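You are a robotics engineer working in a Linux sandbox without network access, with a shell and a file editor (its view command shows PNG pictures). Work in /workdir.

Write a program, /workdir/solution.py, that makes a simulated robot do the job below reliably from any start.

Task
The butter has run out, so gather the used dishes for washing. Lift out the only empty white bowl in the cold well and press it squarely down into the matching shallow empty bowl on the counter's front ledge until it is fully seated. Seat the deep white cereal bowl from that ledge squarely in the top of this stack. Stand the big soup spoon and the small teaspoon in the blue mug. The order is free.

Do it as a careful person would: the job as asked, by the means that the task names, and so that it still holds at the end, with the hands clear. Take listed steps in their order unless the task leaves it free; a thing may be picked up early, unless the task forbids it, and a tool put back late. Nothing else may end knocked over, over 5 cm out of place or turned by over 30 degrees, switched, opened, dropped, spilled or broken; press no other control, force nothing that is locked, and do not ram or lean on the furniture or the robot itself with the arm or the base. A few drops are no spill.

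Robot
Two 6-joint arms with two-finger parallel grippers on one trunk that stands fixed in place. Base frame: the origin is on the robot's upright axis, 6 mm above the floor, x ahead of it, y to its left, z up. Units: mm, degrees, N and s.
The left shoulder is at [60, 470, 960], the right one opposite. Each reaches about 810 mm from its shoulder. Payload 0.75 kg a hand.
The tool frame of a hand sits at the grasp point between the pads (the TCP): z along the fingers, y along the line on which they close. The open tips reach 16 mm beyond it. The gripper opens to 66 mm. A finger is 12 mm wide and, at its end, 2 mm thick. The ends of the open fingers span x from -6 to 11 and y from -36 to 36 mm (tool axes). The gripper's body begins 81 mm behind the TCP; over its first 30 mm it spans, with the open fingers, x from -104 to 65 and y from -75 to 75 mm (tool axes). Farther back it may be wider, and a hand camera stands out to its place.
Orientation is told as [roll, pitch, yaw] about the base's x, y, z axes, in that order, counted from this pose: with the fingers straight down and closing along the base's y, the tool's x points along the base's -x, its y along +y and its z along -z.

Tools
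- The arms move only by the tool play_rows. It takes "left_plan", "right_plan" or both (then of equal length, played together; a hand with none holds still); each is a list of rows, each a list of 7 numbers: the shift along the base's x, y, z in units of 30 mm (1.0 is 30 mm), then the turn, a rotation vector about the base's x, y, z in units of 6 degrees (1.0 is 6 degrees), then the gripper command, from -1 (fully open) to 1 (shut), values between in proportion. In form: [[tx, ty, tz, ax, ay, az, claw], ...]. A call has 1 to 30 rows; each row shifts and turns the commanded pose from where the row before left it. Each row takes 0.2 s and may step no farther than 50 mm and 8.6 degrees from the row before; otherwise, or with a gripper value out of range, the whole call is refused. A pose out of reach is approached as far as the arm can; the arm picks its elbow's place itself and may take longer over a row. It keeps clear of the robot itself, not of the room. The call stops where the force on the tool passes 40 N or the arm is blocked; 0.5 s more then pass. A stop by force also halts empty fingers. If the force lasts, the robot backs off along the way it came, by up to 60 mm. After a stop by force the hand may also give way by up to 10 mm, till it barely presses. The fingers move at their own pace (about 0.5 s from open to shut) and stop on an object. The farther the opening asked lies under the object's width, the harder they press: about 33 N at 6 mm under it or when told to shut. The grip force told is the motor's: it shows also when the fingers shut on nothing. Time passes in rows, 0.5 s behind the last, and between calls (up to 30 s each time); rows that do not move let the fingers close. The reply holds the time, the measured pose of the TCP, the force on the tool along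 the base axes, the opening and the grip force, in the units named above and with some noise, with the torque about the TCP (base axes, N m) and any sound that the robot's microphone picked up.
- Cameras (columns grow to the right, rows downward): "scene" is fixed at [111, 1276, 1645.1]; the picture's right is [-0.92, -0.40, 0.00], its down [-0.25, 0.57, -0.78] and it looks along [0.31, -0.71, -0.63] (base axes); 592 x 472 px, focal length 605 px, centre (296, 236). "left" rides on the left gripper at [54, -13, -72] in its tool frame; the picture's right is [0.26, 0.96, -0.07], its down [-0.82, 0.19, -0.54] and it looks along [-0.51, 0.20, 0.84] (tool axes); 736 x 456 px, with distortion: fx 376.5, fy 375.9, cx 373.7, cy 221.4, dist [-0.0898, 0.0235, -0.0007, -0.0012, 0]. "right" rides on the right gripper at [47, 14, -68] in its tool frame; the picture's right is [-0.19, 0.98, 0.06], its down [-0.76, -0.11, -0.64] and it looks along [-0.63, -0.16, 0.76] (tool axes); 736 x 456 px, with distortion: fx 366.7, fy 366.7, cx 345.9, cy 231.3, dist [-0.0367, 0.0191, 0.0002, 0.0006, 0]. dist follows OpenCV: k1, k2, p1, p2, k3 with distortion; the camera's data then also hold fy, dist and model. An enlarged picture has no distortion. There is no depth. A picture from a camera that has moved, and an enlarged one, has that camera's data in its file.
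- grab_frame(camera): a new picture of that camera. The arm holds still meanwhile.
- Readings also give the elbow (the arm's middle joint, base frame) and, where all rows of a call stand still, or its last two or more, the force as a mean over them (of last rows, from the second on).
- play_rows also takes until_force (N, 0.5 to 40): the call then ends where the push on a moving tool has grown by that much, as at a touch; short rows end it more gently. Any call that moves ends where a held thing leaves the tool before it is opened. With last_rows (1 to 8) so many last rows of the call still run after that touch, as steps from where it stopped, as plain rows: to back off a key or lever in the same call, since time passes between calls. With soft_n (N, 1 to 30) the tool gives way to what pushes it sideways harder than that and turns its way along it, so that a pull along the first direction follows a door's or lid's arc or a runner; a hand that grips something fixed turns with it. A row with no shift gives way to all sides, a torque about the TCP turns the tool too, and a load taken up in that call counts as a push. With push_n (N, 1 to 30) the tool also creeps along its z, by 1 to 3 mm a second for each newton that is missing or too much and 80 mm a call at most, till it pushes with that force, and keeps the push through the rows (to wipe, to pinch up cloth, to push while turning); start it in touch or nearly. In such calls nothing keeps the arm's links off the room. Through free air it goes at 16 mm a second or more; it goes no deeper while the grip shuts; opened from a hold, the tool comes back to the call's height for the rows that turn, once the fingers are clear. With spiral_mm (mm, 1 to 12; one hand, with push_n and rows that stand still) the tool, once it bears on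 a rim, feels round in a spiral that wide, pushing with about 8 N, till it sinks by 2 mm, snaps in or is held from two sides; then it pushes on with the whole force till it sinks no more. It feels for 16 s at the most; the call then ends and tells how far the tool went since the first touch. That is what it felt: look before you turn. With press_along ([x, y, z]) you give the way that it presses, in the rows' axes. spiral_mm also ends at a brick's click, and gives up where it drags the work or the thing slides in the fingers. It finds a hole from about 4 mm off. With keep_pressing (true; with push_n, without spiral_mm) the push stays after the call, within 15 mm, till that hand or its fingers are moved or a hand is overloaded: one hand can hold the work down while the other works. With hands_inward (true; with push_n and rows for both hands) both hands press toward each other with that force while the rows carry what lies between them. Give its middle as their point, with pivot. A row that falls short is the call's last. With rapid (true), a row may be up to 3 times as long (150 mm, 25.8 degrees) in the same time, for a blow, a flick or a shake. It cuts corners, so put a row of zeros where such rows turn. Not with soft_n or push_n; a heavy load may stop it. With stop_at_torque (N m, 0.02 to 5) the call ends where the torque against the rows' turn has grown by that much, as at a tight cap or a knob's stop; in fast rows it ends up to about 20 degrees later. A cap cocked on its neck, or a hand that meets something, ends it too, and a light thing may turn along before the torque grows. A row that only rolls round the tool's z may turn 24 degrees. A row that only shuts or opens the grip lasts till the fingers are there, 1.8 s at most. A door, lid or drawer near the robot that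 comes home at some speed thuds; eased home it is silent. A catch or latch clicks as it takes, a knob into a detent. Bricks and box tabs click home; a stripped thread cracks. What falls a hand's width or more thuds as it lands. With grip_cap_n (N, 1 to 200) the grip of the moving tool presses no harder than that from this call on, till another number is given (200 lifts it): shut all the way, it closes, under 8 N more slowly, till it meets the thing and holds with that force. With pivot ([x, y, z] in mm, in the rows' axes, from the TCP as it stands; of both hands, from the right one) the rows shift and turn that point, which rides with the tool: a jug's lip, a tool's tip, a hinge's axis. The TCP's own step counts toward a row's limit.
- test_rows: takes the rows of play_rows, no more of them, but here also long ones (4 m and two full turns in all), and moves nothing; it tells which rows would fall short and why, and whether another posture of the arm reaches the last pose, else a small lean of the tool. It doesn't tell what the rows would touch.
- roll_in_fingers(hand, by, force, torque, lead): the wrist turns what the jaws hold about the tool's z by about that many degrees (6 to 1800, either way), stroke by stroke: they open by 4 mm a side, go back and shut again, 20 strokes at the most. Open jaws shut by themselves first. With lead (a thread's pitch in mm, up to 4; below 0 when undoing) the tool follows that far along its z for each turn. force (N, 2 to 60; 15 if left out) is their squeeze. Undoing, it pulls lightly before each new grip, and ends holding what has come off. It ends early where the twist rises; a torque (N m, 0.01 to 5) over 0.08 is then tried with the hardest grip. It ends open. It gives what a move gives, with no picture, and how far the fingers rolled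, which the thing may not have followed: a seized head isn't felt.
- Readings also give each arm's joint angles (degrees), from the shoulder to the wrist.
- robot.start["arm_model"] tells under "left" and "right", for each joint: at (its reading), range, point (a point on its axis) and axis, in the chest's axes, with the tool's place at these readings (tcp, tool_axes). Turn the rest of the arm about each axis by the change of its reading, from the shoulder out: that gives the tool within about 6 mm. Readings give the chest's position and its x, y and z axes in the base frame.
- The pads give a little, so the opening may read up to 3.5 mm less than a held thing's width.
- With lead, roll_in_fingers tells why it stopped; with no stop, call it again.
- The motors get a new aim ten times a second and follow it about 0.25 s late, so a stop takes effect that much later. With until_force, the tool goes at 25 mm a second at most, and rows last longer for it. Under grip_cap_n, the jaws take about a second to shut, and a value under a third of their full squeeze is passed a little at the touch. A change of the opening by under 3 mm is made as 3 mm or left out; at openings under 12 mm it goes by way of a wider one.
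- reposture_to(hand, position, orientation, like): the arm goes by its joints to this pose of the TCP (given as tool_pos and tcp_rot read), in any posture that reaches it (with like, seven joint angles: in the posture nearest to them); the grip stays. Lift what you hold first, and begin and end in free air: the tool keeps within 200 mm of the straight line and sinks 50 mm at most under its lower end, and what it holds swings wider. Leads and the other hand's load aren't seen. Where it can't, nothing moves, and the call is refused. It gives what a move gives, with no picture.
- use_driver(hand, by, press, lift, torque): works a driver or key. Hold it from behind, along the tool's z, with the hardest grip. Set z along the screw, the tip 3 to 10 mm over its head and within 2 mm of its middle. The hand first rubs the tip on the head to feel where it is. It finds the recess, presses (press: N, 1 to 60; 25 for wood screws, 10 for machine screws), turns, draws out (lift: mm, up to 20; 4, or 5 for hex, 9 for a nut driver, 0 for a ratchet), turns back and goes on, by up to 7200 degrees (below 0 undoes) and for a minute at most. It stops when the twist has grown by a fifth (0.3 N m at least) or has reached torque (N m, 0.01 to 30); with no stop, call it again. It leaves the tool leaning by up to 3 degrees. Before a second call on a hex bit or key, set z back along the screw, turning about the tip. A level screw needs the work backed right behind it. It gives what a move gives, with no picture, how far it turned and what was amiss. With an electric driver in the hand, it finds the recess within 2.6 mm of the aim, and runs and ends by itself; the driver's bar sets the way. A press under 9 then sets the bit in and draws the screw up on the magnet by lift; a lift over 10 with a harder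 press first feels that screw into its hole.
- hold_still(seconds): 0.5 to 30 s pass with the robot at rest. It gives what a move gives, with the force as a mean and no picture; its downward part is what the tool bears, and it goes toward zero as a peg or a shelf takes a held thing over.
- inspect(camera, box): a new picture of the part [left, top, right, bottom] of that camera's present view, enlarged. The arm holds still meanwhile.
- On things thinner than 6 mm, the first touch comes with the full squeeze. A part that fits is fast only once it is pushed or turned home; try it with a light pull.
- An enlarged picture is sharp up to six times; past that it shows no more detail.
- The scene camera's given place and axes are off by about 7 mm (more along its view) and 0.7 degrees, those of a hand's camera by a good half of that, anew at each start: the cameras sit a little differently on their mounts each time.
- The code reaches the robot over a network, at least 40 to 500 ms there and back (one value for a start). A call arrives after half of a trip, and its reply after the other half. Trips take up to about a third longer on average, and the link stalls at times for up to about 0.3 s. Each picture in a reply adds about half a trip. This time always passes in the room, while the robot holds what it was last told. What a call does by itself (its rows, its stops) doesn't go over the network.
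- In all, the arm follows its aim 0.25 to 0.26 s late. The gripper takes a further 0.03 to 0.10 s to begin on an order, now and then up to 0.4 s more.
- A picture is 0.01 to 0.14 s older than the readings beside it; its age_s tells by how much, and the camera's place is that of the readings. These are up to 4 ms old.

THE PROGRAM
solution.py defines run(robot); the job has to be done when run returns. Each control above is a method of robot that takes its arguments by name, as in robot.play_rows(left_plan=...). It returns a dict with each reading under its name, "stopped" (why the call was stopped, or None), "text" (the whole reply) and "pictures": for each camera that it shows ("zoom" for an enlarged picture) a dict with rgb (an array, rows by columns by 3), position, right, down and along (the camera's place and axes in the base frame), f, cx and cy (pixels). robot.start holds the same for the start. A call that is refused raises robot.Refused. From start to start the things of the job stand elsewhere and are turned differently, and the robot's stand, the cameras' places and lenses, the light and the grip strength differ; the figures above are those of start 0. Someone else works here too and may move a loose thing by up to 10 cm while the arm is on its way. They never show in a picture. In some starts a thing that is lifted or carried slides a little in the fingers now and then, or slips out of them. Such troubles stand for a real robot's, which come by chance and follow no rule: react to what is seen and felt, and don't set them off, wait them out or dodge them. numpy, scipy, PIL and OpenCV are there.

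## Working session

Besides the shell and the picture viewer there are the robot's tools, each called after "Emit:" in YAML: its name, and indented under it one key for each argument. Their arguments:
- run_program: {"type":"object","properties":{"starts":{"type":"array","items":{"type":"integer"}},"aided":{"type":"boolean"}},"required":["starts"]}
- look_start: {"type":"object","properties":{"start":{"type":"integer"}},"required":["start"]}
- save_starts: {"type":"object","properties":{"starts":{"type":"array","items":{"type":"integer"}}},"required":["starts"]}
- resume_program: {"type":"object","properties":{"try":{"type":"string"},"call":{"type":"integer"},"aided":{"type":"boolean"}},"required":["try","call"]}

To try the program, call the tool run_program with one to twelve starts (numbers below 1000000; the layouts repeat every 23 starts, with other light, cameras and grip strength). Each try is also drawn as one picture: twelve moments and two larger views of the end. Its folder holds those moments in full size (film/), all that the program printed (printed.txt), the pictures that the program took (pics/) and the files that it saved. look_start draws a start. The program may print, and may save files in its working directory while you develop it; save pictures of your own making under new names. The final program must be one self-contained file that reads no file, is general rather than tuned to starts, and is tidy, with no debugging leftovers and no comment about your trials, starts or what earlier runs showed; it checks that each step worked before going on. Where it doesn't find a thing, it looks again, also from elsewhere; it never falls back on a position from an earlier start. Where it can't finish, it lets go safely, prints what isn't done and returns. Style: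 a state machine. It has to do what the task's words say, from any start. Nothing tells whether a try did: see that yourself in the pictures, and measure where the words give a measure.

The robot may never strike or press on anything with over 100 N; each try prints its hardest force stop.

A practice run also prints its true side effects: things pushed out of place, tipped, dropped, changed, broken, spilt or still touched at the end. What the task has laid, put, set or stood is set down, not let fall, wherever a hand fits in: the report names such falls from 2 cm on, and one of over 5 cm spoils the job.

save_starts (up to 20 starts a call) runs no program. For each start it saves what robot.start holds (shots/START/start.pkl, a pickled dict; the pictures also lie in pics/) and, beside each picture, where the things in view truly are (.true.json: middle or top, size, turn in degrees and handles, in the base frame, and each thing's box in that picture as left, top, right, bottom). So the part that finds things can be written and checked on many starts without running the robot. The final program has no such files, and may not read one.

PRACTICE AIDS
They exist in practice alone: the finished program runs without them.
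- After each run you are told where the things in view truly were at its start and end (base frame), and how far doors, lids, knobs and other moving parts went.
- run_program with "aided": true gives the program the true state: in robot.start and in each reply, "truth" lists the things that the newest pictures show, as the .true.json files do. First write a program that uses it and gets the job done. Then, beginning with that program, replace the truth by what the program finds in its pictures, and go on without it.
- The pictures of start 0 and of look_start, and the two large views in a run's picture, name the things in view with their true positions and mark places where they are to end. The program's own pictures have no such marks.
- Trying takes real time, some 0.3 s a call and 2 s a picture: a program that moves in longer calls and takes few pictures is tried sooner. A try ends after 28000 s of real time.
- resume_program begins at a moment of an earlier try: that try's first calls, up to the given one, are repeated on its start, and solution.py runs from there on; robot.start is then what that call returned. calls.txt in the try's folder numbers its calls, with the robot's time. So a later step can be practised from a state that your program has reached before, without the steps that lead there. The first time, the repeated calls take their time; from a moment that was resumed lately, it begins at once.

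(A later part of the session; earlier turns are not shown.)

Emit:
run_program:
  starts: [74,58,67,66,52,71]
  aided: true

```text
start 74: the program ran to its end; ended at 197 s after 117 calls; force stops 1, the hardest at 40 N; side effects: none; picture: runs/022_start74/film.png
truly, at the start (base frame, mm): butter bowl middle [709.0, 299.0, 784.0], turned -91.0 degrees; spare bowl top [496.0, 231.0, 899.0], turned -85.0 degrees; cereal bowl middle [478.0, 411.0, 927.0], turned 97.0 degrees; butter bowl top [709.0, 299.0, 765.0], turned -91.0 degrees; soup spoon middle [447.0, -198.0, 902.0], turned -95.0 degrees; teaspoon middle [409.0, -19.0, 900.0], turned 128.0 degrees; side plate middle [398.0, 945.0, 934.0], turned -90.0 degrees; side plate middle [398.0, 945.0, 927.0], turned -95.0 degrees; side plate middle [398.0, 945.0, 921.0], turned -83.0 degrees; side plate middle [398.0, 945.0, 915.0], turned -83.0 degrees; side plate middle [398.0, 946.0, 909.0], turned -89.0 degrees; side plate middle [398.0, 945.0, 903.0], turned -103.0 degrees; canopy light switch middle [294.0, 610.0, 785.0], turned to 10.0 degrees (shut -10.0, open 10.0); cooling switch middle [301.0, 536.0, 785.0], turned to 10.0 degrees (shut -10.0, open 10.0); kitchen scale tare button middle [659.0, -438.0, 912.0], slid to -0.0 (shut 0.0, open 2.0); side plate middle [644.0, 844.0, 903.0], turned -110.0 degrees
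truly, at the end (base frame, mm): butter bowl middle [709.0, 299.0, 784.0], turned -91.0 degrees; spare bowl top [496.0, 231.0, 899.0], turned -85.0 degrees; cereal bowl middle [478.0, 411.0, 927.0], turned 97.0 degrees; butter bowl top [709.0, 299.0, 765.0], turned -91.0 degrees; soup spoon middle [590.0, 11.0, 973.0], turned -173.0 degrees; teaspoon middle [596.0, -5.0, 968.0], turned 178.0 degrees; spare bowl middle [496.0, 231.0, 918.0], turned -85.0 degrees; kitchen scale tare button middle [659.0, -438.0, 912.0], slid to -0.0 (shut 0.0, open 2.0)
truly, parts that move: canopy light switch turns from -10 (shut) to 10 (open) degrees: 10 at the start, 10 to 10 on the way, 10 at the end; cooling switch turns from -10 (shut) to 10 (open) degrees: 10 at the start, 10 to 10 on the way, 10 at the end; kitchen scale tare button slides from 0 (shut) to 2 (open) mm: -0 at the start, -0 to -0 on the way, -0 at the end; cold well thermostat turns from -75 (shut) to 75 (open) degrees: -25 at the start, -25 to -25 on the way, -25 at the end; fridge thermostat turns from -75 (shut) to 75 (open) degrees: -25 at the start, -25 to -25 on the way, -25 at the end; glass cupboard drawer slides from 0 (shut) to 475 (open) mm: 0 at the start, 0 to 0 on the way, 0 at the end
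Setback: the soup spoon is not seen where it was
All done.

start 58: the program ran to its end; ended at 243 s after 112 calls; force stops 0; side effects: none; picture: runs/022_start58/film.png
truly, at the start (base frame, mm): butter bowl middle [619.0, 333.0, 788.0], turned -86.0 degrees; spare bowl top [450.0, 312.0, 903.0], turned -90.0 degrees; cereal bowl middle [437.0, 481.0, 931.0], turned -95.0 degrees; butter bowl top [619.0, 333.0, 769.0], turned -86.0 degrees; soup spoon middle [302.0, 6.0, 906.0], turned 71.0 degrees; teaspoon middle [339.0, -176.0, 904.0], turned 31.0 degrees; spare bowl middle [450.0, 312.0, 922.0], turned -90.0 degrees; kitchen scale tare button middle [489.0, -378.0, 916.0], slid to -0.0 (shut 0.0, open 2.0); mug middle [454.0, 145.0, 945.0], turned 54.0 degrees; kitchen scale middle [591.0, -372.0, 906.0], turned -119.0 degrees; cold well thermostat middle [248.0, 518.0, 787.0], turned to -25.0 degrees (shut -75.0, open 75.0); glass cupboard drawer middle [466.0, -528.0, 777.0], slid to 0.0 (shut 0.0, open 475.0); cooling switch middle [256.0, 603.0, 790.0], turned to 10.0 degrees (shut -10.0, open 10.0)
truly, at the end (base frame, mm): butter bowl middle [619.0, 333.0, 788.0], turned -86.0 degrees; spare bowl top [450.0, 312.0, 903.0], turned -90.0 degrees; cereal bowl middle [437.0, 481.0, 931.0], turned -95.0 degrees; butter bowl top [619.0, 333.0, 769.0], turned -86.0 degrees; soup spoon middle [470.0, 144.0, 980.0], turned -135.0 degrees; teaspoon middle [448.0, 156.0, 971.0], turned -100.0 degrees; kitchen scale tare button middle [489.0, -378.0, 916.0], slid to -0.0 (shut 0.0, open 2.0); spare bowl middle [450.0, 312.0, 922.0], turned -90.0 degrees; kitchen scale middle [591.0, -372.0, 906.0], turned -119.0 degrees;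 glass cupboard drawer middle [466.0, -528.0, 777.0], slid to 0.0 (shut 0.0, open 475.0); mug middle [454.0, 145.0, 945.0], turned 54.0 degrees
truly, parts that move: kitchen scale tare button slides from 0 (shut) to 2 (open) mm: -0 at the start, -0 to -0 on the way, -0 at the end; cold well thermostat turns from -75 (shut) to 75 (open) degrees: -25 at the start, -25 to -25 on the way, -25 at the end; glass cupboard drawer slides from 0 (shut) to 475 (open) mm: 0 at the start, 0 to 0 on the way, 0 at the end; cooling switch turns from -10 (shut) to 10 (open) degrees: 10 at the start, 10 to 10 on the way, 10 at the end; fridge thermostat turns from -75 (shut) to 75 (open) degrees: -25 at the start, -25 to -25 on the way, -25 at the end
All done.

start 67: the program ran to its end; ended at 173 s after 113 calls; force stops 0; side effects: none; picture: runs/022_start67/film.png
truly, at the start (base frame, mm): butter bowl middle [619.0, 634.0, 787.0], turned -83.0 degrees; spare bowl top [440.0, 592.0, 902.0], turned -178.0 degrees; cereal bowl middle [363.0, 778.0, 930.0], turned -104.0 degrees; butter bowl top [619.0, 634.0, 768.0], turned -83.0 degrees; soup spoon middle [354.0, 454.0, 906.0], turned -170.0 degrees; teaspoon middle [527.0, 214.0, 903.0], turned 86.0 degrees; mug middle [443.0, 373.0, 944.0], turned -65.0 degrees; fridge switch middle [260.0, 347.0, 789.0], turned to 10.0 degrees (shut -10.0, open 10.0); fridge thermostat middle [262.0, 262.0, 786.0], turned to -25.0 degrees (shut -75.0, open 75.0); spare bowl middle [440.0, 592.0, 921.0], turned -178.0 degrees; tumbler middle [613.0, -610.0, 941.0], turned -84.0 degrees; mug middle [685.0, -441.0, 944.0], turned -104.0 degrees
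truly, at the end (base frame, mm): butter bowl middle [619.0, 634.0, 787.0], turned -83.0 degrees; spare bowl top [440.0, 592.0, 902.0], turned -178.0 degrees; cereal bowl middle [363.0, 778.0, 930.0], turned -104.0 degrees; butter bowl top [619.0, 634.0, 768.0], turned -83.0 degrees; soup spoon middle [449.0, 422.0, 986.0], turned -126.0 degrees; teaspoon middle [446.0, 366.0, 969.0], turned 110.0 degrees; mug middle [443.0, 373.0, 944.0], turned -65.0 degrees; spare bowl middle [440.0, 592.0, 921.0], turned -178.0 degrees; tumbler middle [613.0, -610.0, 941.0], turned -84.0 degrees; foil lid middle [580.0, 442.0, 824.0], its own corners [[552.0, 435.0, 826.0], [593.0, 415.0, 833.0], [608.0, 450.0, 822.0], [569.0, 467.0, 816.0]], 100% lying open; foil lid middle [595.0, 486.0, 828.0], its own corners [[571.0, 483.0, 813.0], [588.0, 468.0, 852.0], [619.0, 490.0, 843.0], [601.0, 504.0, 806.0]], 64% lying open; mug middle [685.0, -441.0, 944.0], turned -104.0 degrees
truly, parts that move: fridge switch turns from -10 (shut) to 10 (open) degrees: 10 at the start, 10 to 10 on the way, 10 at the end; fridge thermostat turns from -75 (shut) to 75 (open) degrees: -25 at the start, -25 to -25 on the way, -25 at the end; cold well thermostat turns from -75 (shut) to 75 (open) degrees: -25 at the start, -25 to -25 on the way, -25 at the end; kitchen scale tare button slides from 0 (shut) to 2 (open) mm: -0 at the start, -0 to -0 on the way, -0 at the end
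All done.

start 66: the program ran to its end; ended at 202 s after 110 calls; force stops 0; side effects: none; picture: runs/022_start66/film.png
truly, at the start (base frame, mm): butter bowl middle [608.0, 589.0, 799.0], turned -89.0 degrees; spare bowl top [404.0, 543.0, 914.0], turned -87.0 degrees; cereal bowl middle [410.0, 727.0, 942.0], turned 173.0 degrees; butter bowl top [608.0, 589.0, 780.0], turned -89.0 degrees; soup spoon middle [319.0, 357.0, 917.0], turned 73.0 degrees; teaspoon middle [339.0, 189.0, 915.0], turned -95.0 degrees; mug middle [436.0, 314.0, 955.0], turned -108.0 degrees; spare bowl middle [404.0, 543.0, 933.0], turned -87.0 degrees; tumbler middle [574.0, -659.0, 957.0], turned -85.0 degrees; fridge switch middle [249.0, 308.0, 801.0], turned to 10.0 degrees (shut -10.0, open 10.0); mug middle [651.0, -492.0, 955.0], turned -105.0 degrees; fridge thermostat middle [249.0, 223.0, 798.0], turned to -25.0 degrees (shut -75.0, open 75.0)
truly, at the end (base frame, mm): butter bowl middle [608.0, 589.0, 799.0], turned -89.0 degrees; spare bowl top [404.0, 543.0, 914.0], turned -87.0 degrees; cereal bowl middle [410.0, 727.0, 942.0], turned 173.0 degrees; butter bowl top [608.0, 589.0, 780.0], turned -89.0 degrees; soup spoon middle [454.0, 355.0, 989.0], turned -119.0 degrees; mug top [442.0, 331.0, 915.0], turned -108.0 degrees; teaspoon middle [469.0, 331.0, 982.0], turned 141.0 degrees; spare bowl middle [404.0, 543.0, 933.0], turned -87.0 degrees; mug middle [436.0, 314.0, 955.0], turned -108.0 degrees; tumbler middle [574.0, -659.0, 957.0], turned -85.0 degrees; mug middle [651.0, -492.0, 955.0], turned -105.0 degrees; foil lid middle [572.0, 394.0, 835.0], its own corners [[544.0, 387.0, 837.0], [584.0, 366.0, 844.0], [600.0,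 400.0, 834.0], [561.0, 419.0, 827.0]], 100% lying open; foil lid middle [588.0, 437.0, 839.0], its own corners [[564.0, 434.0, 824.0], [581.0, 419.0, 864.0], [613.0, 441.0, 855.0], [595.0, 454.0, 817.0]], 64% lying open; foil lid middle [585.0, 467.0, 833.0], its own corners [[563.0, 485.0, 827.0], [572.0, 440.0, 824.0], [607.0, 450.0, 840.0], [596.0, 492.0, 842.0]], 100% lying open; cream cheese portion middle [588.0, 468.0, 826.0], turned -76.0 degrees; foil lid middle [601.0, 399.0, 836.0], its own corners [[592.0, 383.0, 858.0], [612.0, 423.0, 852.0], [611.0, 415.0, 814.0], [591.0, 377.0, 821.0]], 21% lying open
truly, parts that move: fridge switch turns from -10 (shut) to 10 (open) degrees: 10 at the start, 10 to 10 on the way, 10 at the end; fridge thermostat turns from -75 (shut) to 75 (open) degrees: -25 at the start, -25 to -25 on the way, -25 at the end; cold well thermostat turns from -75 (shut) to 75 (open) degrees: -25 at the start, -25 to -25 on the way, -25 at the end; cooling switch turns from -10 (shut) to 10 (open) degrees: 10 at the start, 10 to 10 on the way, 10 at the end; kitchen scale tare button slides from 0 (shut) to 2 (open) mm: -0 at the start, -0 to -0 on the way, -0 at the end
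Setback: the teaspoon is not seen where it was
All done.

start 52: the program ran to its end; ended at 168 s after 96 calls; force stops 0; side effects: none; picture: runs/022_start52/film.png
truly, at the start (base frame, mm): butter bowl middle [630.0, -377.0, 781.0], turned -93.0 degrees; spare bowl top [450.0, -391.0, 896.0], turned 177.0 degrees; cereal bowl middle [454.0, -211.0, 924.0], turned 170.0 degrees; butter bowl top [630.0, -377.0, 762.0], turned -93.0 degrees; soup spoon middle [299.0, -456.0, 899.0], turned 79.0 degrees; mug top [412.0, -619.0, 897.0], turned -40.0 degrees; teaspoon middle [378.0, -808.0, 897.0], turned 0.0 degrees; spare bowl middle [450.0, -391.0, 915.0], turned 177.0 degrees; side plate middle [396.0, 255.0, 931.0], turned -127.0 degrees; side plate middle [397.0, 255.0, 925.0], turned -132.0 degrees; side plate middle [396.0, 255.0, 919.0], turned -120.0 degrees; side plate middle [397.0, 255.0, 912.0], turned -120.0 degrees; side plate middle [397.0, 255.0, 906.0], turned -126.0 degrees; side plate middle [396.0, 255.0, 900.0], turned -140.0 degrees; mug middle [426.0, -630.0, 938.0], turned -40.0 degrees; fridge switch middle [236.0, -599.0, 783.0], turned to 10.0 degrees (shut -10.0, open 10.0)
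truly, at the end (base frame, mm): butter bowl middle [630.0, -377.0, 781.0], turned -93.0 degrees; spare bowl top [450.0, -391.0, 896.0], turned 177.0 degrees; cereal bowl middle [454.0, -211.0, 924.0], turned 170.0 degrees; butter bowl top [630.0, -377.0, 762.0], turned -93.0 degrees; soup spoon middle [439.0, -621.0, 972.0], turned 175.0 degrees; mug top [412.0, -619.0, 897.0], turned -40.0 degrees; teaspoon middle [437.0, -614.0, 963.0], turned -162.0 degrees; mug middle [426.0, -630.0, 938.0], turned -40.0 degrees; spare bowl middle [450.0, -391.0, 915.0], turned 177.0 degrees; side plate middle [396.0, 255.0, 931.0], turned -127.0 degrees; side plate middle [397.0, 255.0, 925.0], turned -132.0 degrees; side plate middle [396.0, 255.0, 919.0], turned -120.0 degrees; side plate middle [397.0, 255.0, 912.0], turned -120.0 degrees; side plate middle [397.0, 255.0, 906.0], turned -126.0 degrees; side plate middle [396.0, 255.0, 900.0], turned -140.0 degrees; foil lid middle [569.0, -567.0, 818.0], its own corners [[540.0, -569.0, 819.0], [576.0, -596.0, 827.0], [598.0, -565.0, 816.0], [562.0, -540.0, 810.0]], 100% lying open
truly, parts that move: fridge switch turns from -10 (shut) to 10 (open) degrees: 10 at the start, 10 to 10 on the way, 10 at the end; cold well thermostat turns from -75 (shut) to 75 (open) degrees: -25 at the start, -25 to -25 on the way, -25 at the end; kitchen scale tare button slides from 0 (shut) to 2 (open) mm: -0 at the start, -0 to -0 on the way, -0 at the end; fridge thermostat turns from -75 (shut) to 75 (open) degrees: -25 at the start, -25 to -25 on the way, -25 at the end
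All done.

start 71: the program ran to its end; ended at 220 s after 112 calls; force stops 0; side effects: none; picture: runs/022_start71/film.png
truly, at the start (base frame, mm): butter bowl middle [655.0, -315.0, 790.0], turned -93.0 degrees; spare bowl top [472.0, -336.0, 905.0], turned -93.0 degrees; cereal bowl middle [481.0, -138.0, 933.0], turned -172.0 degrees; butter bowl top [655.0, -315.0, 771.0], turned -93.0 degrees; soup spoon middle [311.0, -552.0, 909.0], turned -60.0 degrees; mug top [468.0, -629.0, 906.0], turned 93.0 degrees; teaspoon middle [307.0, -750.0, 907.0], turned -141.0 degrees; side plate middle [490.0, 377.0, 940.0], turned -101.0 degrees; side plate middle [490.0, 378.0, 934.0], turned -106.0 degrees; side plate middle [490.0, 378.0, 928.0], turned -95.0 degrees; side plate middle [490.0, 378.0, 922.0], turned -94.0 degrees; side plate middle [491.0, 378.0, 916.0], turned -100.0 degrees; side plate middle [490.0, 378.0, 909.0], turned -114.0 degrees; spare bowl middle [472.0, -336.0, 924.0], turned -93.0 degrees; mug middle [467.0, -611.0, 947.0], turned 93.0 degrees; fridge switch middle [257.0, -522.0, 792.0], turned to 10.0 degrees (shut -10.0, open 10.0)
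truly, at the end (base frame, mm): butter bowl middle [655.0, -315.0, 790.0], turned -93.0 degrees; spare bowl top [472.0, -336.0, 905.0], turned -93.0 degrees; cereal bowl middle [481.0, -138.0, 933.0], turned -172.0 degrees; butter bowl top [655.0, -315.0, 771.0], turned -93.0 degrees; soup spoon middle [474.0, -658.0, 983.0], turned 109.0 degrees; mug top [468.0, -629.0, 906.0], turned 93.0 degrees; teaspoon middle [467.0, -656.0, 973.0], turned 83.0 degrees; side plate middle [490.0, 377.0, 940.0], turned -101.0 degrees; side plate middle [490.0, 378.0, 934.0], turned -106.0 degrees; side plate middle [490.0, 378.0, 928.0], turned -95.0 degrees; mug middle [467.0, -611.0, 947.0], turned 93.0 degrees; side plate middle [490.0, 378.0, 922.0], turned -94.0 degrees; spare bowl middle [472.0, -336.0, 924.0], turned -93.0 degrees; side plate middle [491.0, 378.0, 916.0], turned -100.0 degrees; side plate middle [490.0, 378.0, 909.0], turned -114.0 degrees; foil lid middle [590.0, -500.0, 827.0], its own corners [[561.0, -501.0, 829.0], [596.0, -529.0, 836.0], [619.0, -499.0, 825.0], [584.0, -473.0, 819.0]], 100% lying open
truly, parts that move: fridge switch turns from -10 (shut) to 10 (open) degrees: 10 at the start, 10 to 10 on the way, 10 at the end; kitchen scale tare button slides from 0 (shut) to 2 (open) mm: -0 at the start, -0 to -0 on the way, -0 at the end; fridge thermostat turns from -75 (shut) to 75 (open) degrees: -25 at the start, -25 to -25 on the way, -25 at the end
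Setback: the right hand has lost its hold
All done.
```

```bash
cd /workdir && grep " slid" runs/022_*/log.txt | cut -c1-260; cat src/z_dev.py; wc -l src/*.py
```

```text
runs/022_start52/log.txt:  slid 0.85 side 0.84 along 0 pitch 0 ERR 2 0
runs/022_start52/log.txt:  slid 0.66 side 0.86 along 6 pitch 8 ERR -0 1
runs/022_start58/log.txt:  slid 0.67 side 0.82 along 3 pitch -2 ERR 4 -1
runs/022_start58/log.txt:  slid 0.69 side 0.78 along -3 pitch 0 ERR 6 0
runs/022_start66/log.txt:  slid 0.73 side 0.83 along 3 pitch -2 ERR -7 -2
runs/022_start66/log.txt:  slid 0.71 side 0.86 along -6 pitch -2 ERR 8 -3
runs/022_start67/log.txt:  slid 0.66 side 0.99 along 3 pitch 0 ERR -2 1
runs/022_start67/log.txt:  slid 0.65 side 0.85 along 0 pitch 4 ERR 1 1
runs/022_start71/log.txt:  slid 0.65 side 0.72 along -3 pitch 2 ERR 5 1
runs/022_start71/log.txt:  slid 0.56 side 0.89 along 6 pitch 4 ERR -7 1
runs/022_start74/log.txt:  slid 0.53 side 0.90 along -3 pitch 0 ERR 6 0
runs/022_start74/log.txt:  slid 0.60 side 0.89 along -3 pitch -2 ERR 4 -2


import pickle, time, traceback
np.set_printoptions(precision=1, suppress=True, linewidth=220)
def log(*a):
    with open('log.txt','a') as f: print(*a,file=f)
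TN={'shallow bowl':'spare bowl','blue mug':'mug'}
class Dev: T={}; fresh={}; calls=0; job=None; n=0; t=0
def note_truth(r):
    Dev.fresh={}
    for t in r.get('truth') or []:
        if 'centre' in t and 'size' in t:
            if t['name']=='mug' and t['size'][2]!=95: continue
            if t['name']=='mug' and 'cereal bowl' in Dev.T and norm(np.subtract(t['centre'],Dev.T.get('spare bowl',Dev.T['cereal bowl'])['centre']))>(480 if 'spare bowl' in Dev.T else 680): continue
            old=Dev.T.get(t['name']); Dev.T[t['name']]=Dev.fresh[t['name']]=t
            if old and t['name'] in ('mug','spare bowl','butter bowl','cereal bowl','teaspoon','soup spoon') and (norm(np.subtract(t['centre'],old['centre']))>1.9 or abs(t['tilt']-old['tilt'])>1):
                log('  TRUE',t['name'],t['centre'],'moved',np.subtract(t['centre'],old['centre']),'yaw',t['yaw'],'tilt',t['tilt'],'z',t['foot_top_z'])
def rim_of(n):
    t=Dev.T[n]; f=np.array([*t['centre'][:2],t['foot_top_z'][1]])
    if n=='mug': f-=18.4*heading(t['yaw'])
    return f
class Spy:
    def __init__(s,robot): s.r=robot; s.start=robot.start; s.Refused=robot.Refused; note_truth(robot.start); note_truth(robot.start)
    def __getattr__(s,k):
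        def f(**kw):
            r=getattr(s.r,k)(**kw); Dev.calls+=1; Dev.t=r.get('time',Dev.t)
            if r.get('pictures'): note_truth(r)
            if r.get('stopped') and 'passed its limit' not in r['stopped']: log('  STOPPED',r['stopped'][:250])
            for l in r.get('text','').split('\n'):
                if 'sound' in l or 'heard' in l: log('  SOUND',l[:200])
            return r
        return f
_play=Arm.play
def play(self,poses,rest=0,**o):
    r='SLIP'
    try:
        r=_play(self,poses,rest,**o); return r
    finally: log('     play',Dev.calls,self.side[0],len(poses),o or '','at',self.pose.p,'err',(self.pose.p-poses[-1].p) if len(poses) else '',turn_vector(self.pose.R@poses[-1].R.T) if len(poses) else '','F',self.force,'bend',round(self.told_joints[2]-self.kinematics.crank),'gap',self.gap,(r or '').replace('(the readings are from after the stop); the commanded pose is now the measured one','').replace('the force on the tool passed its limit','FORCE'))
Arm.play=play
def wrap(cls,name,after):
    f=getattr(cls,name)
    def g(self,*a,**k):
        r=f(self,*a,**k); after(self,r,*a); return r
    setattr(cls,name,g)
def keep(pic,tag,**extra):
    d=dict(pic.__dict__); d.update(pose=tuple(pic.pose),told=tuple(pic.told),tool=pic.tool and tuple(pic.tool),rgb=pic.rgb.astype(np.uint8),tone=None,soft=None,free=pic.free.astype(np.uint8))
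    j=Dev.job; room=j.room
    pickle.dump(dict(pic=d,T=dict(Dev.T),tool=j.arm and tuple(j.arm.pose),held=j.held and tuple(j.held),item=getattr(j.item,'name',''),rims={x.name:x.rim for x in room.known},counter=room.counter and tuple(room.counter),handle=room.handle,spoons={s.name:(tuple(s.pose),s.in_mug) for s in room.spoons if s.pose},**extra),open(f'k{Dev.calls:03d}_{tag}.pkl','wb'))
def held_err(tag):
    j=Dev.job; n=getattr(j.item,'name','')
    if n in Dev.fresh and j.arm and len(j.arm.load):
        P=j.arm.pose.times(j.held); t=Dev.fresh[n]; c=P.apply([0,0,t['size'][2]/2*(1 if 'spoon' in n else -1)])
        log('  HELD',tag,n,'err',c-t['centre'],'in tool',(c-t['centre'])@j.arm.pose.R,'tilt',round(angle_between(P.R[:,2],UP),1),t['tilt'])
def shot(self,pic,*a): keep(pic,Dev.state+'_'+pic.camera[0]); held_err('pic')
wrap(Room,'shoot',shot)
wrap(Room,'sight',lambda s,f,dish,pic,*a: f and log('    sight',pic.camera,dish.name,f'{f.support:.2f} {f.seen:.2f}',f.pose.p-dish.rim,turn_vector(f.pose.R)[:2]))
def still(s,r,dish,pic):
    f=fit_vessel(s.unhidden(dish,pic),dish.shape,dish.pose,7,(3,3,2),.5); log('  still',pic.camera,r,f and f'{f.support:.2f} {f.seen:.2f} {f.pose.p-dish.rim}')
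wrap(Room,'stands_still',still)
wrap(Room,'spot_food',lambda s,r,pic: log('  food',[(d.top-s.butter.rim)@np.array([s.counter.inward,s.counter.along]).T for d in s.others.values()],'wall',round(s.counter.beyond_edge(s.butter.rim))))
def spoon_err(sp):
    if sp.name not in Dev.T or not sp.pose: return ''
    t=Dev.T[sp.name]; return f"{sp.name} err {-sp.pose.local(t['centre'])+[0,0,t['size'][2]/2]} yaw {(bearing(sp.pose.R[:,0])-t['yaw']+180)%360-180:.1f}"
wrap(Room,'spot_spoons',lambda s,r,*a: log('  spoons',*[spoon_err(x) or x.name for x in r]))
wrap(Room,'sight_handle',lambda s,r,sp,pic: log('  handle',r,spoon_err(sp)))
_si=spoons_in
def spoons_in(*a):
    r=_si(*a); log('    quality',a[1].length,[round(float(f.quality),2) for f in sorted(r,key=lambda f:-f.quality)[:3]]); return r
_rh=risen_handle
def risen_handle(pic,bg,sh,poses):
    r=_rh(pic,bg,sh,poses); im=np.repeat((pic.changes_since(bg)*255).astype(np.uint8)[...,None],3,2)
    if r:
        for u in pic.project(r.apply([sh.handle_point(k) for k in range(0,int(sh.length-85),6)])): cv2.circle(im,np.rint(u).astype(int).tolist(),1,(0,0,255),-1)
    cv2.imwrite(f'risen{Dev.calls}.png',np.hstack([pic.rgb[...,::-1].astype(np.uint8),im])); return r
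_sl=hanging_spoon
_tr=top_rated
def top_rated(p):
    p=list(p); Dev.top=max([x[0] for x in p if x[1] is not None],default=0); return _tr(p)
def hanging_spoon(pics,tools,sh,held):
    r=_sl(pics,tools,sh,held); t=Dev.fresh.get(Dev.job.item.name); P=r and tools[1].times(r)
    log('  slid',f'{Dev.top:.2f} side {abs(tools[1].R[:,1]@unit(level(tools[1].p-pics[1].pose.p))):.2f}',r and f'along {held.local(UP*10)[0]-r.local(UP*10)[0]:.0f} pitch {turn_vector(held.R.T@r.R)[1]:.0f}',r and t and f"ERR {P.local(t['centre'])[0]:.0f} {P.tilt-t['tilt']:.0f}")
    im=np.repeat((pics[1].changes_since(pics[0])*255).astype(np.uint8)[...,None],3,2)
    for tool in tools:
        for u in pics[1].project(tool.times(r or held).apply(sh.outline)): cv2.circle(im,np.rint(u).astype(int).tolist(),0,(0,0,255),-1)
    cv2.imwrite(f'hang{Dev.calls}.png',np.hstack([pics[1].rgb[...,::-1].astype(np.uint8),im]))
    return r
wrap(Room,'sight_in_mug',lambda s,r,sp: log('  in mug',r,spoon_err(sp)))
wrap(Room,'held_bowl',lambda s,r,arm,sh,held: log('  held_bowl',r[0] and (r[0].p-held.p,round(angle_between(r[0].R[:,2],held.R[:,2]),1)),'stack seen',r[1]))
wrap(Room,'top_of_stack',lambda s,r,arm: log('  top tilt',np.degrees(r.R[:2,2]),'true',Dev.T.get(s.stack.name,{}).get('tilt')))
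wrap(Arm,'press',lambda s,r,f,t: f>10 and log('  pressed',f,'at',round(s.pose.apply([2.5,0,16])[2]-Dev.job.item.rim[2]+Dev.job.item.shape.depth,1)))
wrap(Arm,'ease_down',lambda s,r,z: log('  eased',round(s.pose.p[2]-z,1),s.force))
wrap(Room,'seek_fallen',lambda s,r,b,a: log('  FALLEN',r,b.rim,round(b.pose.tilt,1),Dev.T.get(b.name)))
wrap(Room,'find_again',lambda s,r,b,a: log('  AGAIN',b.name))
def report(room):
    log('  ERR',*[f'{d.name[:4]}{d.place[1]} {d.rim-rim_of(TN.get(d.name,d.name))}'+(f' FALLEN centre {d.pose.apply([0,0,-d.shape.height/2])} tilt {d.pose.tilt:.0f}' if d.fallen else '') for d in room.known if TN.get(d.name,d.name) in Dev.T],'counter',round(room.survey.counter,1))
def state_logger(name):
    f=getattr(Job,name)
    def g(self):
        Dev.state=name; log('STATE',name,getattr(self.item,'name',''),'call',Dev.calls,'t',Dev.t,'cpu',round(time.process_time()))
        try: r=f(self)
        except Exception as e:
            log('SETBACK',repr(e)); raise
        if name in ('look_round','find_bowl','find_spoon','carry_bowl','carry_spoon'): report(self.room); held_err('end')
        if name.startswith('find') and self.grasp:
            g_=self.grasp; log('  GRASP',self.arm.side,f'{g_.score:.0f} clear {g_.clearance:.0f}',g_.pose.p,'fingers',g_.held.R[2],'q',self.arm.joints_at(g_.pose),'turns',turn_vector(g_.pose.times(g_.held).R)[:2],'relay',self.place.p if name=='find_spoon' and self.place else None)
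        return r
    setattr(Job,name,g)
for n in list(vars(Job)):
    if n.endswith(('_bowl','_spoon','_round')) or n in ('recover','finish','put_back','put_down'): state_logger(n)
def run(robot):
    Dev.job=Job(Spy(robot))
    if SKIP_BOWLS: del Dev.job.todo[Dev.job.room.butter],Dev.job.todo[Dev.job.room.cereal]
    Dev.job.run()
SKIP_BOWLS=True
FAULTS={}
def faulty(name):
    f=getattr(Job,name)
    def g(self):
        key=(name,self.item.name)
        if FAULTS.get(key,0)>0:
            FAULTS[key]-=1; log('SETBACK injected',key); raise Setback('injected')
        return f(self)
    setattr(Job,name,g)
for n in ('nest_bowl','stand_spoon'): faulty(n)

   171 src/a_geometry.py
   145 src/b_pictures.py
   178 src/c_vessels.py
   147 src/d_spoons.py
   198 src/e_world.py
   259 src/f_arm.py
   442 src/g_room.py
   192 src/h_plans.py
   321 src/i_job.py
   125 src/z_dev.py
  2178 total
```

```bash
cd /workdir && cat src/i_job.py
```

```text
# ------------------------------------------------------------------ the job

class Job:
    """The state machine. Each state is a method that returns the next one."""

    MOST_SETBACKS = 8
    LEVEL = 2.0  # a tilt that isn't worth correcting
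    SQUARE = 3.5  # the most that a seated bowl may tilt

    def __init__(self, robot):
        self.room = room = Room(robot)
        self.troubles = (Setback, robot.Refused)
        self.todo = {room: self.look_round, room.butter: self.find_bowl, room.cereal: self.find_bowl,
                     **{spoon: self.find_spoon for spoon in room.spoons}}
        self.setbacks = dict.fromkeys(self.todo, 0)
        self.doubted, self.fallbacks = [], []
        self.item = self.arm = self.grasp = self.held = self.place = self.missing_at = None

    def run(self):
        state = self.choose
        while state:
            try:
                state = state()
            except self.troubles as trouble:
                print(f"Setback: {trouble}")
                state, self.missing_at = self.recover, getattr(trouble, "place", None)

    def choose(self):
        """Goes on with the first thing that is left to do and not given up."""
        room = self.room
        for item, state in self.todo.items():
            waits = room in self.todo or (item is room.cereal and room.stack is room.base)
            if self.setbacks[item] < self.MOST_SETBACKS and (item is room or not waits):
                self.item, self.missing_at = item, self.missing_at if item is self.item else None
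                return state
        return self.finish

    def done(self):
        del self.todo[self.item]
        return self.choose

    def doubt(self, place):
        """Turns back for a fresh look at the thing in work, unless one has already shown it in this place."""
        if all(norm(place - other) > 8 for other in self.doubted):
            self.doubted.append(place)
            raise Setback(f"the {self.item.name} is not seen where it was")

    def pick_up(self, points, heights, carry):
        """Shuts the fingers on the thing that these points lie on, lifts it and goes on to `carry`."""
        self.arm.grip(0)
        self.arm.load = self.held.apply(points)
        self.fallbacks = [carry, carry, self.put_back, self.put_down, self.finish]
        self.arm.lift(heights)
        return carry

    def look_round(self):
        self.room.map_out()
        return self.done

    def find_bowl(self):
        """Looks where a bowl stands or has fallen, and chooses the arm and the grasp."""
        room, bowl = self.room, self.item
        lost = bowl.rim if self.missing_at is None else self.missing_at
        if not bowl.known and not room.seek_fallen(bowl, lost):
            if norm(level(lost - room.stack.rim)) > 1.6 * bowl.shape.radius:
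                raise Setback(f"the {bowl.name} is not found", lost)
            return self.count_in_stack
        self.arm = arm = room.use(room.nearest_arm(bowl.rim, room.stack.rim))
        room.locate(bowl, arm)
        self.grasp = bowl_grasp(arm, bowl)
        if self.grasp.clearance < -5:
            raise Setback(f"the {bowl.name} can't be reached")
        return self.take_bowl

    def take_bowl(self):
        """Pinches the wall of a bowl, if a last look shows it still in its place."""
        room, arm, bowl, grasp = self.room, self.arm, self.item, self.grasp
        arm.opening = RIM_GAP
        arm.travel(arm.raised(grasp.pose, 150), 20)
        if not arm.lower(grasp.pose, (110, 75, 45)):
            raise Setback(f"the way down to the {bowl.name} is blocked")
        if not (room.stands_still(bowl, room.zoom(bowl.rim, 130)) or room.stands_still(bowl, room.shoot(arm.side))):
            self.doubt(bowl.rim)
        arm.lower(grasp.pose, (20, 6, 0))
        arm.ease_down(grasp.pose.p[2] + 3)
        if arm.pose.p[2] > grasp.pose.p[2] + 6:
            raise Setback(f"the fingers don't get over the {bowl.name}'s rim")
        self.held = grasp.held.shifted(arm.pose.local(grasp.pose.p) * [1, 0, 1])
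        bowl.known = False
        return self.pick_up(bowl.shape.skin, (25, 60, 120, 190) if bowl.height < 0 else (25, 50), self.carry_bowl)

    def carry_bowl(self):
        """Brings a bowl over the stack, and looks how it hangs and where the stack is."""
        room, arm, bowl = self.room, self.arm, self.item
        for _ in range(4):
            seat = room.stack.rim + UP * bowl.shape.nesting
            self.place = placing_pose(room, arm, self.held, all_round(seat), room.stack, 80)
            tool = self.place.times(self.held.inverse())
            arm.travel(arm.raised(tool, 110), 20)
            arm.lower(tool, (80, 62))
            held, seen = room.held_bowl(arm, bowl.shape, self.held)
            if held:
                self.held, arm.load = held, held.apply(bowl.shape.skin)
            if not seen:
                room.find_again(room.stack, arm)
            if norm(level(room.stack.rim - seat)) < 15:
                return self.nest_bowl
        raise Setback(f"the {room.stack.name} doesn't stand still")

    def nest_bowl(self):
        """Lowers a bowl into the stack, as level as the arm can hold it, and lets go."""
        room, arm, bowl = self.room, self.arm, self.item
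        seat = room.stack.rim + UP * bowl.shape.nesting
        hanging = Pose(seat, arm.pose.R @ self.held.R)
        places = (hanging.towards(Pose(seat, self.place.R), share) for share in (1, 0.7, 0.4))
        place = next((p for p in places if handiest(room, arm, self.held, [p], room.stack, 20, 0)[1]), hanging)
        tool = place.times(self.held.inverse()).shifted(UP * max(16 - bowl.shape.nesting, 1))
        above = arm.pose.apply(self.held.p)[2] - seat[2]
        if not arm.lower(tool, [height for height in (45, 30, 18) if height < above] + [10]):
            raise Setback(f"the {bowl.name} doesn't go into the stack")
        arm.lower(tool, (4, 0))
        arm.let_go(10, 50)
        arm.lift((50,))
        return self.count_in_stack

    def count_in_stack(self):
        self.room.add_to_stack(self.item)
        self.todo[self.item] = self.square_bowl
        return self.square_bowl

    def square_bowl(self):
        """Eases down the high side of a bowl that sits askew."""
        room, bowl = self.room, self.item
        for share in (1, 0.7, 0.7):
            pose = room.top_of_stack(self.arm)
            if pose.tilt < self.LEVEL:
                break
            high = unit(np.cross(np.cross(pose.R[:, 2], UP), pose.R[:, 2])) * (bowl.shape.radius - 2)
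            with self.fingers_over(pose.p + high, bearing(high) + np.array([0, 180])) as tool:
                self.arm.ease_down(tool.p[2] - share * high[2])
        return self.press_bowl

    def press_bowl(self):
        """Presses on the floor of a bowl, then checks that it is down in its seat and level."""
        room, arm, bowl = self.room, self.arm, self.item
        with self.fingers_over(bowl.rim - UP * bowl.shape.depth, range(0, 360, 10)) as tool:
            arm.press(18, 3)
            above_seat = arm.pose.p[2] - tool.p[2]
        if abs(above_seat) > 7:
            raise Setback(f"the {bowl.name} is not felt at the depth of its seat")
        if room.top_of_stack(arm).tilt > self.SQUARE:
            raise Setback(f"the {bowl.name} sits askew")
        return self.done

    @contextlib.contextmanager
    def fingers_over(self, point, yaws):
        """Holds the shut fingers just over a point of the stack; gives the tool's pose with them on it."""
        room, arm = self.room, self.arm
        tips = Pose(np.array([2.5, 0, TIP]), FINGERS_DOWN)
        lean = arm.raised(Pose(point, turn([0, 0, arm.bearing_to(point)]) @ FINGERS_DOWN), 110).R
        lean = turn(1.3 * swing_between(-UP, lean[:, 2]))
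        places = [Pose(point, lean @ turn([0, 0, yaw])) for yaw in yaws]
        tool = placing_pose(room, arm, tips, places, room.stack, 60).times(tips.inverse())
        clear = max(room.stack.rim[2] - point[2], 0) + 45
        arm.opening = 0
        arm.travel(arm.raised(tool, clear), 20)
        arm.lower(tool, (25, 12))
        yield tool
        arm.lift((30, clear))

    def find_spoon(self):
        """Looks where a spoon lies, and chooses the arm and the grasp."""
        room, spoon, near = self.room, self.item, self.missing_at
        spoon.backdrop = spoon.backdrop or room.mug_picture()
        if near is not None and norm(level(near - room.mug.rim)) < MUG_BORE:
            self.place = standing_poses(spoon.shape, room.mug, ways=[unit(level(self.arm.pose.p - near))])[0]
            return self.count_in_mug
        if not spoon.pose and not room.seek_spoons(spoon, near):
            if not spoon.hunches:
                raise Setback(f"the {spoon.name} is not found")
            spoon.pose = top_rated(spoon.hunches)
        arm = room.nearest_arm(spoon.pose.p)
        with contextlib.suppress(Setback):
            arm = spoon_plan(room, spoon)[0]
        self.arm = room.use(arm)
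        room.locate_spoon(spoon, arm)
        taker, self.grasp, self.place = spoon_plan(room, spoon, arm)
        if taker is not arm:
            raise Setback(f"the {spoon.name} lies better for the other arm")
        return self.take_spoon

    def take_spoon(self):
        """Pinches the handle of a spoon, if a last look shows it still in its place."""
        room, arm, spoon, self.held = self.room, self.arm, self.item, self.grasp.held
        arm.opening = HANDLE_GAP
        arm.travel(arm.raised(self.grasp.pose, 110), 20)
        if not arm.lower(self.grasp.pose, (75, 45)):
            raise Setback(f"the way down to the {spoon.name} is blocked")
        if not room.sight_handle(spoon, room.shoot(arm.side)):
            self.doubt(spoon.pose.p)
        arm.lower(spoon.pose.times(self.held.inverse()), (25, 12, 6))
        arm.press(3, 1.6)
        spoon.pose = None
        return self.pick_up(spoon.shape.outline[::3], (20, 45), self.shift_spoon if self.place else self.view_spoon)

    def shift_spoon(self):
        """Lays a spoon where an arm can pinch it the right way for the mug."""
        arm, tool = self.arm, self.place.times(self.held.inverse())
        arm.travel(arm.raised(tool, 45), 20)
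        arm.set_down(tool)
        self.item.pose, self.missing_at = self.place, None
        self.setbacks[self.item] += 0.5
        return self.choose

    def view_spoon(self):
        """Turns a spoon head down near the mug, and looks how it hangs in the fingers."""
        room, arm, shape, held = self.room, self.arm, self.item.shape, self.grasp.held
        place = placing_pose(room, arm, held, standing_poses(shape, room.mug), room.mug, OVER_MUG)
        poses = showing_poses(room, arm, arm.raised(place.times(held.inverse()), OVER_MUG + 60))
        pictures, tools = [], []
        for pose in poses:
            arm.travel(pose, 20)
            pictures.append(room.zoom((poses[0].p + poses[1].p) / 2 - UP * 25, 150))
            tools.append(arm.pose)
        self.held = hanging_spoon(pictures, tools, shape, held) or held
        arm.load = self.held.apply(shape.outline[::3])
        return self.carry_spoon

    def carry_spoon(self):
        """Brings a spoon over the mug, and looks where the mug is."""
        room, arm, spoon, mug = self.room, self.arm, self.item, self.room.mug
        for _ in range(4):
            rim = mug.rim
            places = standing_poses(spoon.shape, mug, 8 * room.free_side_of_mug())
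            self.place = placing_pose(room, arm, self.held, places, mug, OVER_MUG)
            tool = self.place.times(self.held.inverse())
            if clear_of_rim(tool, mug).p[2] > tool.p[2] + 20:
                raise Setback(f"the {spoon.name} is held too near its head to reach the mug's floor")
            arm.travel(arm.raised(tool, OVER_MUG + 60), 20)
            arm.lower(tool, (OVER_MUG + 25, OVER_MUG + 5))
            if not room.observe(room.zoom(rim + UP * 30, 170), [mug]):
                room.find_again(mug, arm)
            self.place = self.place.shifted(mug.rim - rim)
            if norm(mug.rim - rim) < 10:
                return self.stand_spoon
        raise Setback("the mug doesn't stand still")

    def stand_spoon(self):
        """Lowers a spoon into the mug, working it past one that is already there."""
        room, arm, spoon = self.room, self.arm, self.item
        if not arm.lower(self.place.times(self.held.inverse()), (MUG_DEPTH + 8, 78, 60)):
            raise Setback(f"the {spoon.name} doesn't go into the mug")
        rim = room.mug.rim
        room.observe(room.zoom(rim, 170), [room.mug])
        if norm(room.mug.rim - rim) > 15:
            raise Setback("the mug has been moved")
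        free, ahead = room.free_side_of_mug(), unit(level(self.place.R[:, 2]))
        onward = ahead if free @ ahead > -0.3 else -0.7 * ahead
        for step, near_enough in ((0, 12), (7, 16), (14, 25), (-14, 25), (14, 42)):
            self.place = standing_poses(spoon.shape, room.mug, 8 * free + step * onward, ways=[-ahead])[0]
            tool = clear_of_rim(self.place.times(self.held.inverse()), room.mug)
            arm.lower(tool, (40, 24, 11, 4, 0))
            if arm.pose.p[2] - tool.p[2] < near_enough:
                break
        else:
            raise Setback(f"the {spoon.name} doesn't get down to the mug's floor")
        arm.let_go(16, 60, 20)
        arm.lift((50,))
        return self.count_in_mug

    def count_in_mug(self):
        self.item.pose, self.item.in_mug = self.place, True
        self.todo[self.item] = self.check_spoon
        return self.check_spoon

    def check_spoon(self):
        """Makes sure that a spoon stands in the mug: it is seen there, or else nowhere on the ledge."""
        room, spoon = self.room, self.item
        if room.sight_in_mug(spoon):
            return self.done
        room.locate(room.mug, room.use(self.arm))
        lying = Spoon(spoon.name, spoon.shape)
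        if room.seek_spoons(lying, room.mug.rim):
            spoon.pose, spoon.in_mug, self.todo[spoon] = lying.pose, False, self.find_spoon
            raise Setback(f"the {spoon.name} has missed the mug")
        print(f"The {spoon.name} is not clearly seen in the mug, but lies nowhere else.")
        return self.done

    def recover(self):
        """Gets the hand clear. If it still holds something, it tries twice more and then puts it back."""
        self.setbacks[self.item] += 1
        arm = self.arm
        if arm and len(arm.load):
            self.missing_at = arm.pose.apply(self.held.p)
        with contextlib.suppress(*self.troubles):
            while arm and arm.lowest < self.room.survey.counter + 105 and arm.lift((50,)) > 10:
                pass
        return self.fallbacks.pop(0) if arm and len(arm.load) else self.choose

    def put_back(self):
        arm, tool = self.arm, self.grasp.pose
        arm.travel(arm.raised(tool, 45 if tool.p[2] > self.room.survey.counter else 190), 20)
        arm.set_down(tool)
        self.missing_at = tool.p
        return self.recover

    def put_down(self):
        arm = self.arm
        arm.set_down(arm.pose.shifted(UP * (self.room.survey.counter - arm.lowest)))
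        return self.recover

    def finish(self):
        for arm in self.room.arms.values():
            with contextlib.suppress(*self.troubles):
                self.room.park(arm)
        left = [item.name for item in self.todo if item is not self.room]
        print("Not done: " + ", ".join(left) if left else "All done.")


def run(robot):
    Job(robot).run()
```

```bash
cd /workdir && sed -i 's/^SKIP_BOWLS=True/SKIP_BOWLS=False/' src/z_dev.py && ./build.sh && grep -n "SKIP_BOWLS" solution.py && python dev/lint.py; rm -rf src_022; cp -r src src_022
```

```text
2178 solution.py
2165:    if SKIP_BOWLS: del Dev.job.todo[Dev.job.room.butter],Dev.job.todo[Dev.job.room.cereal]
2167:SKIP_BOWLS=False
no doc: ['run']
2054 lines
```

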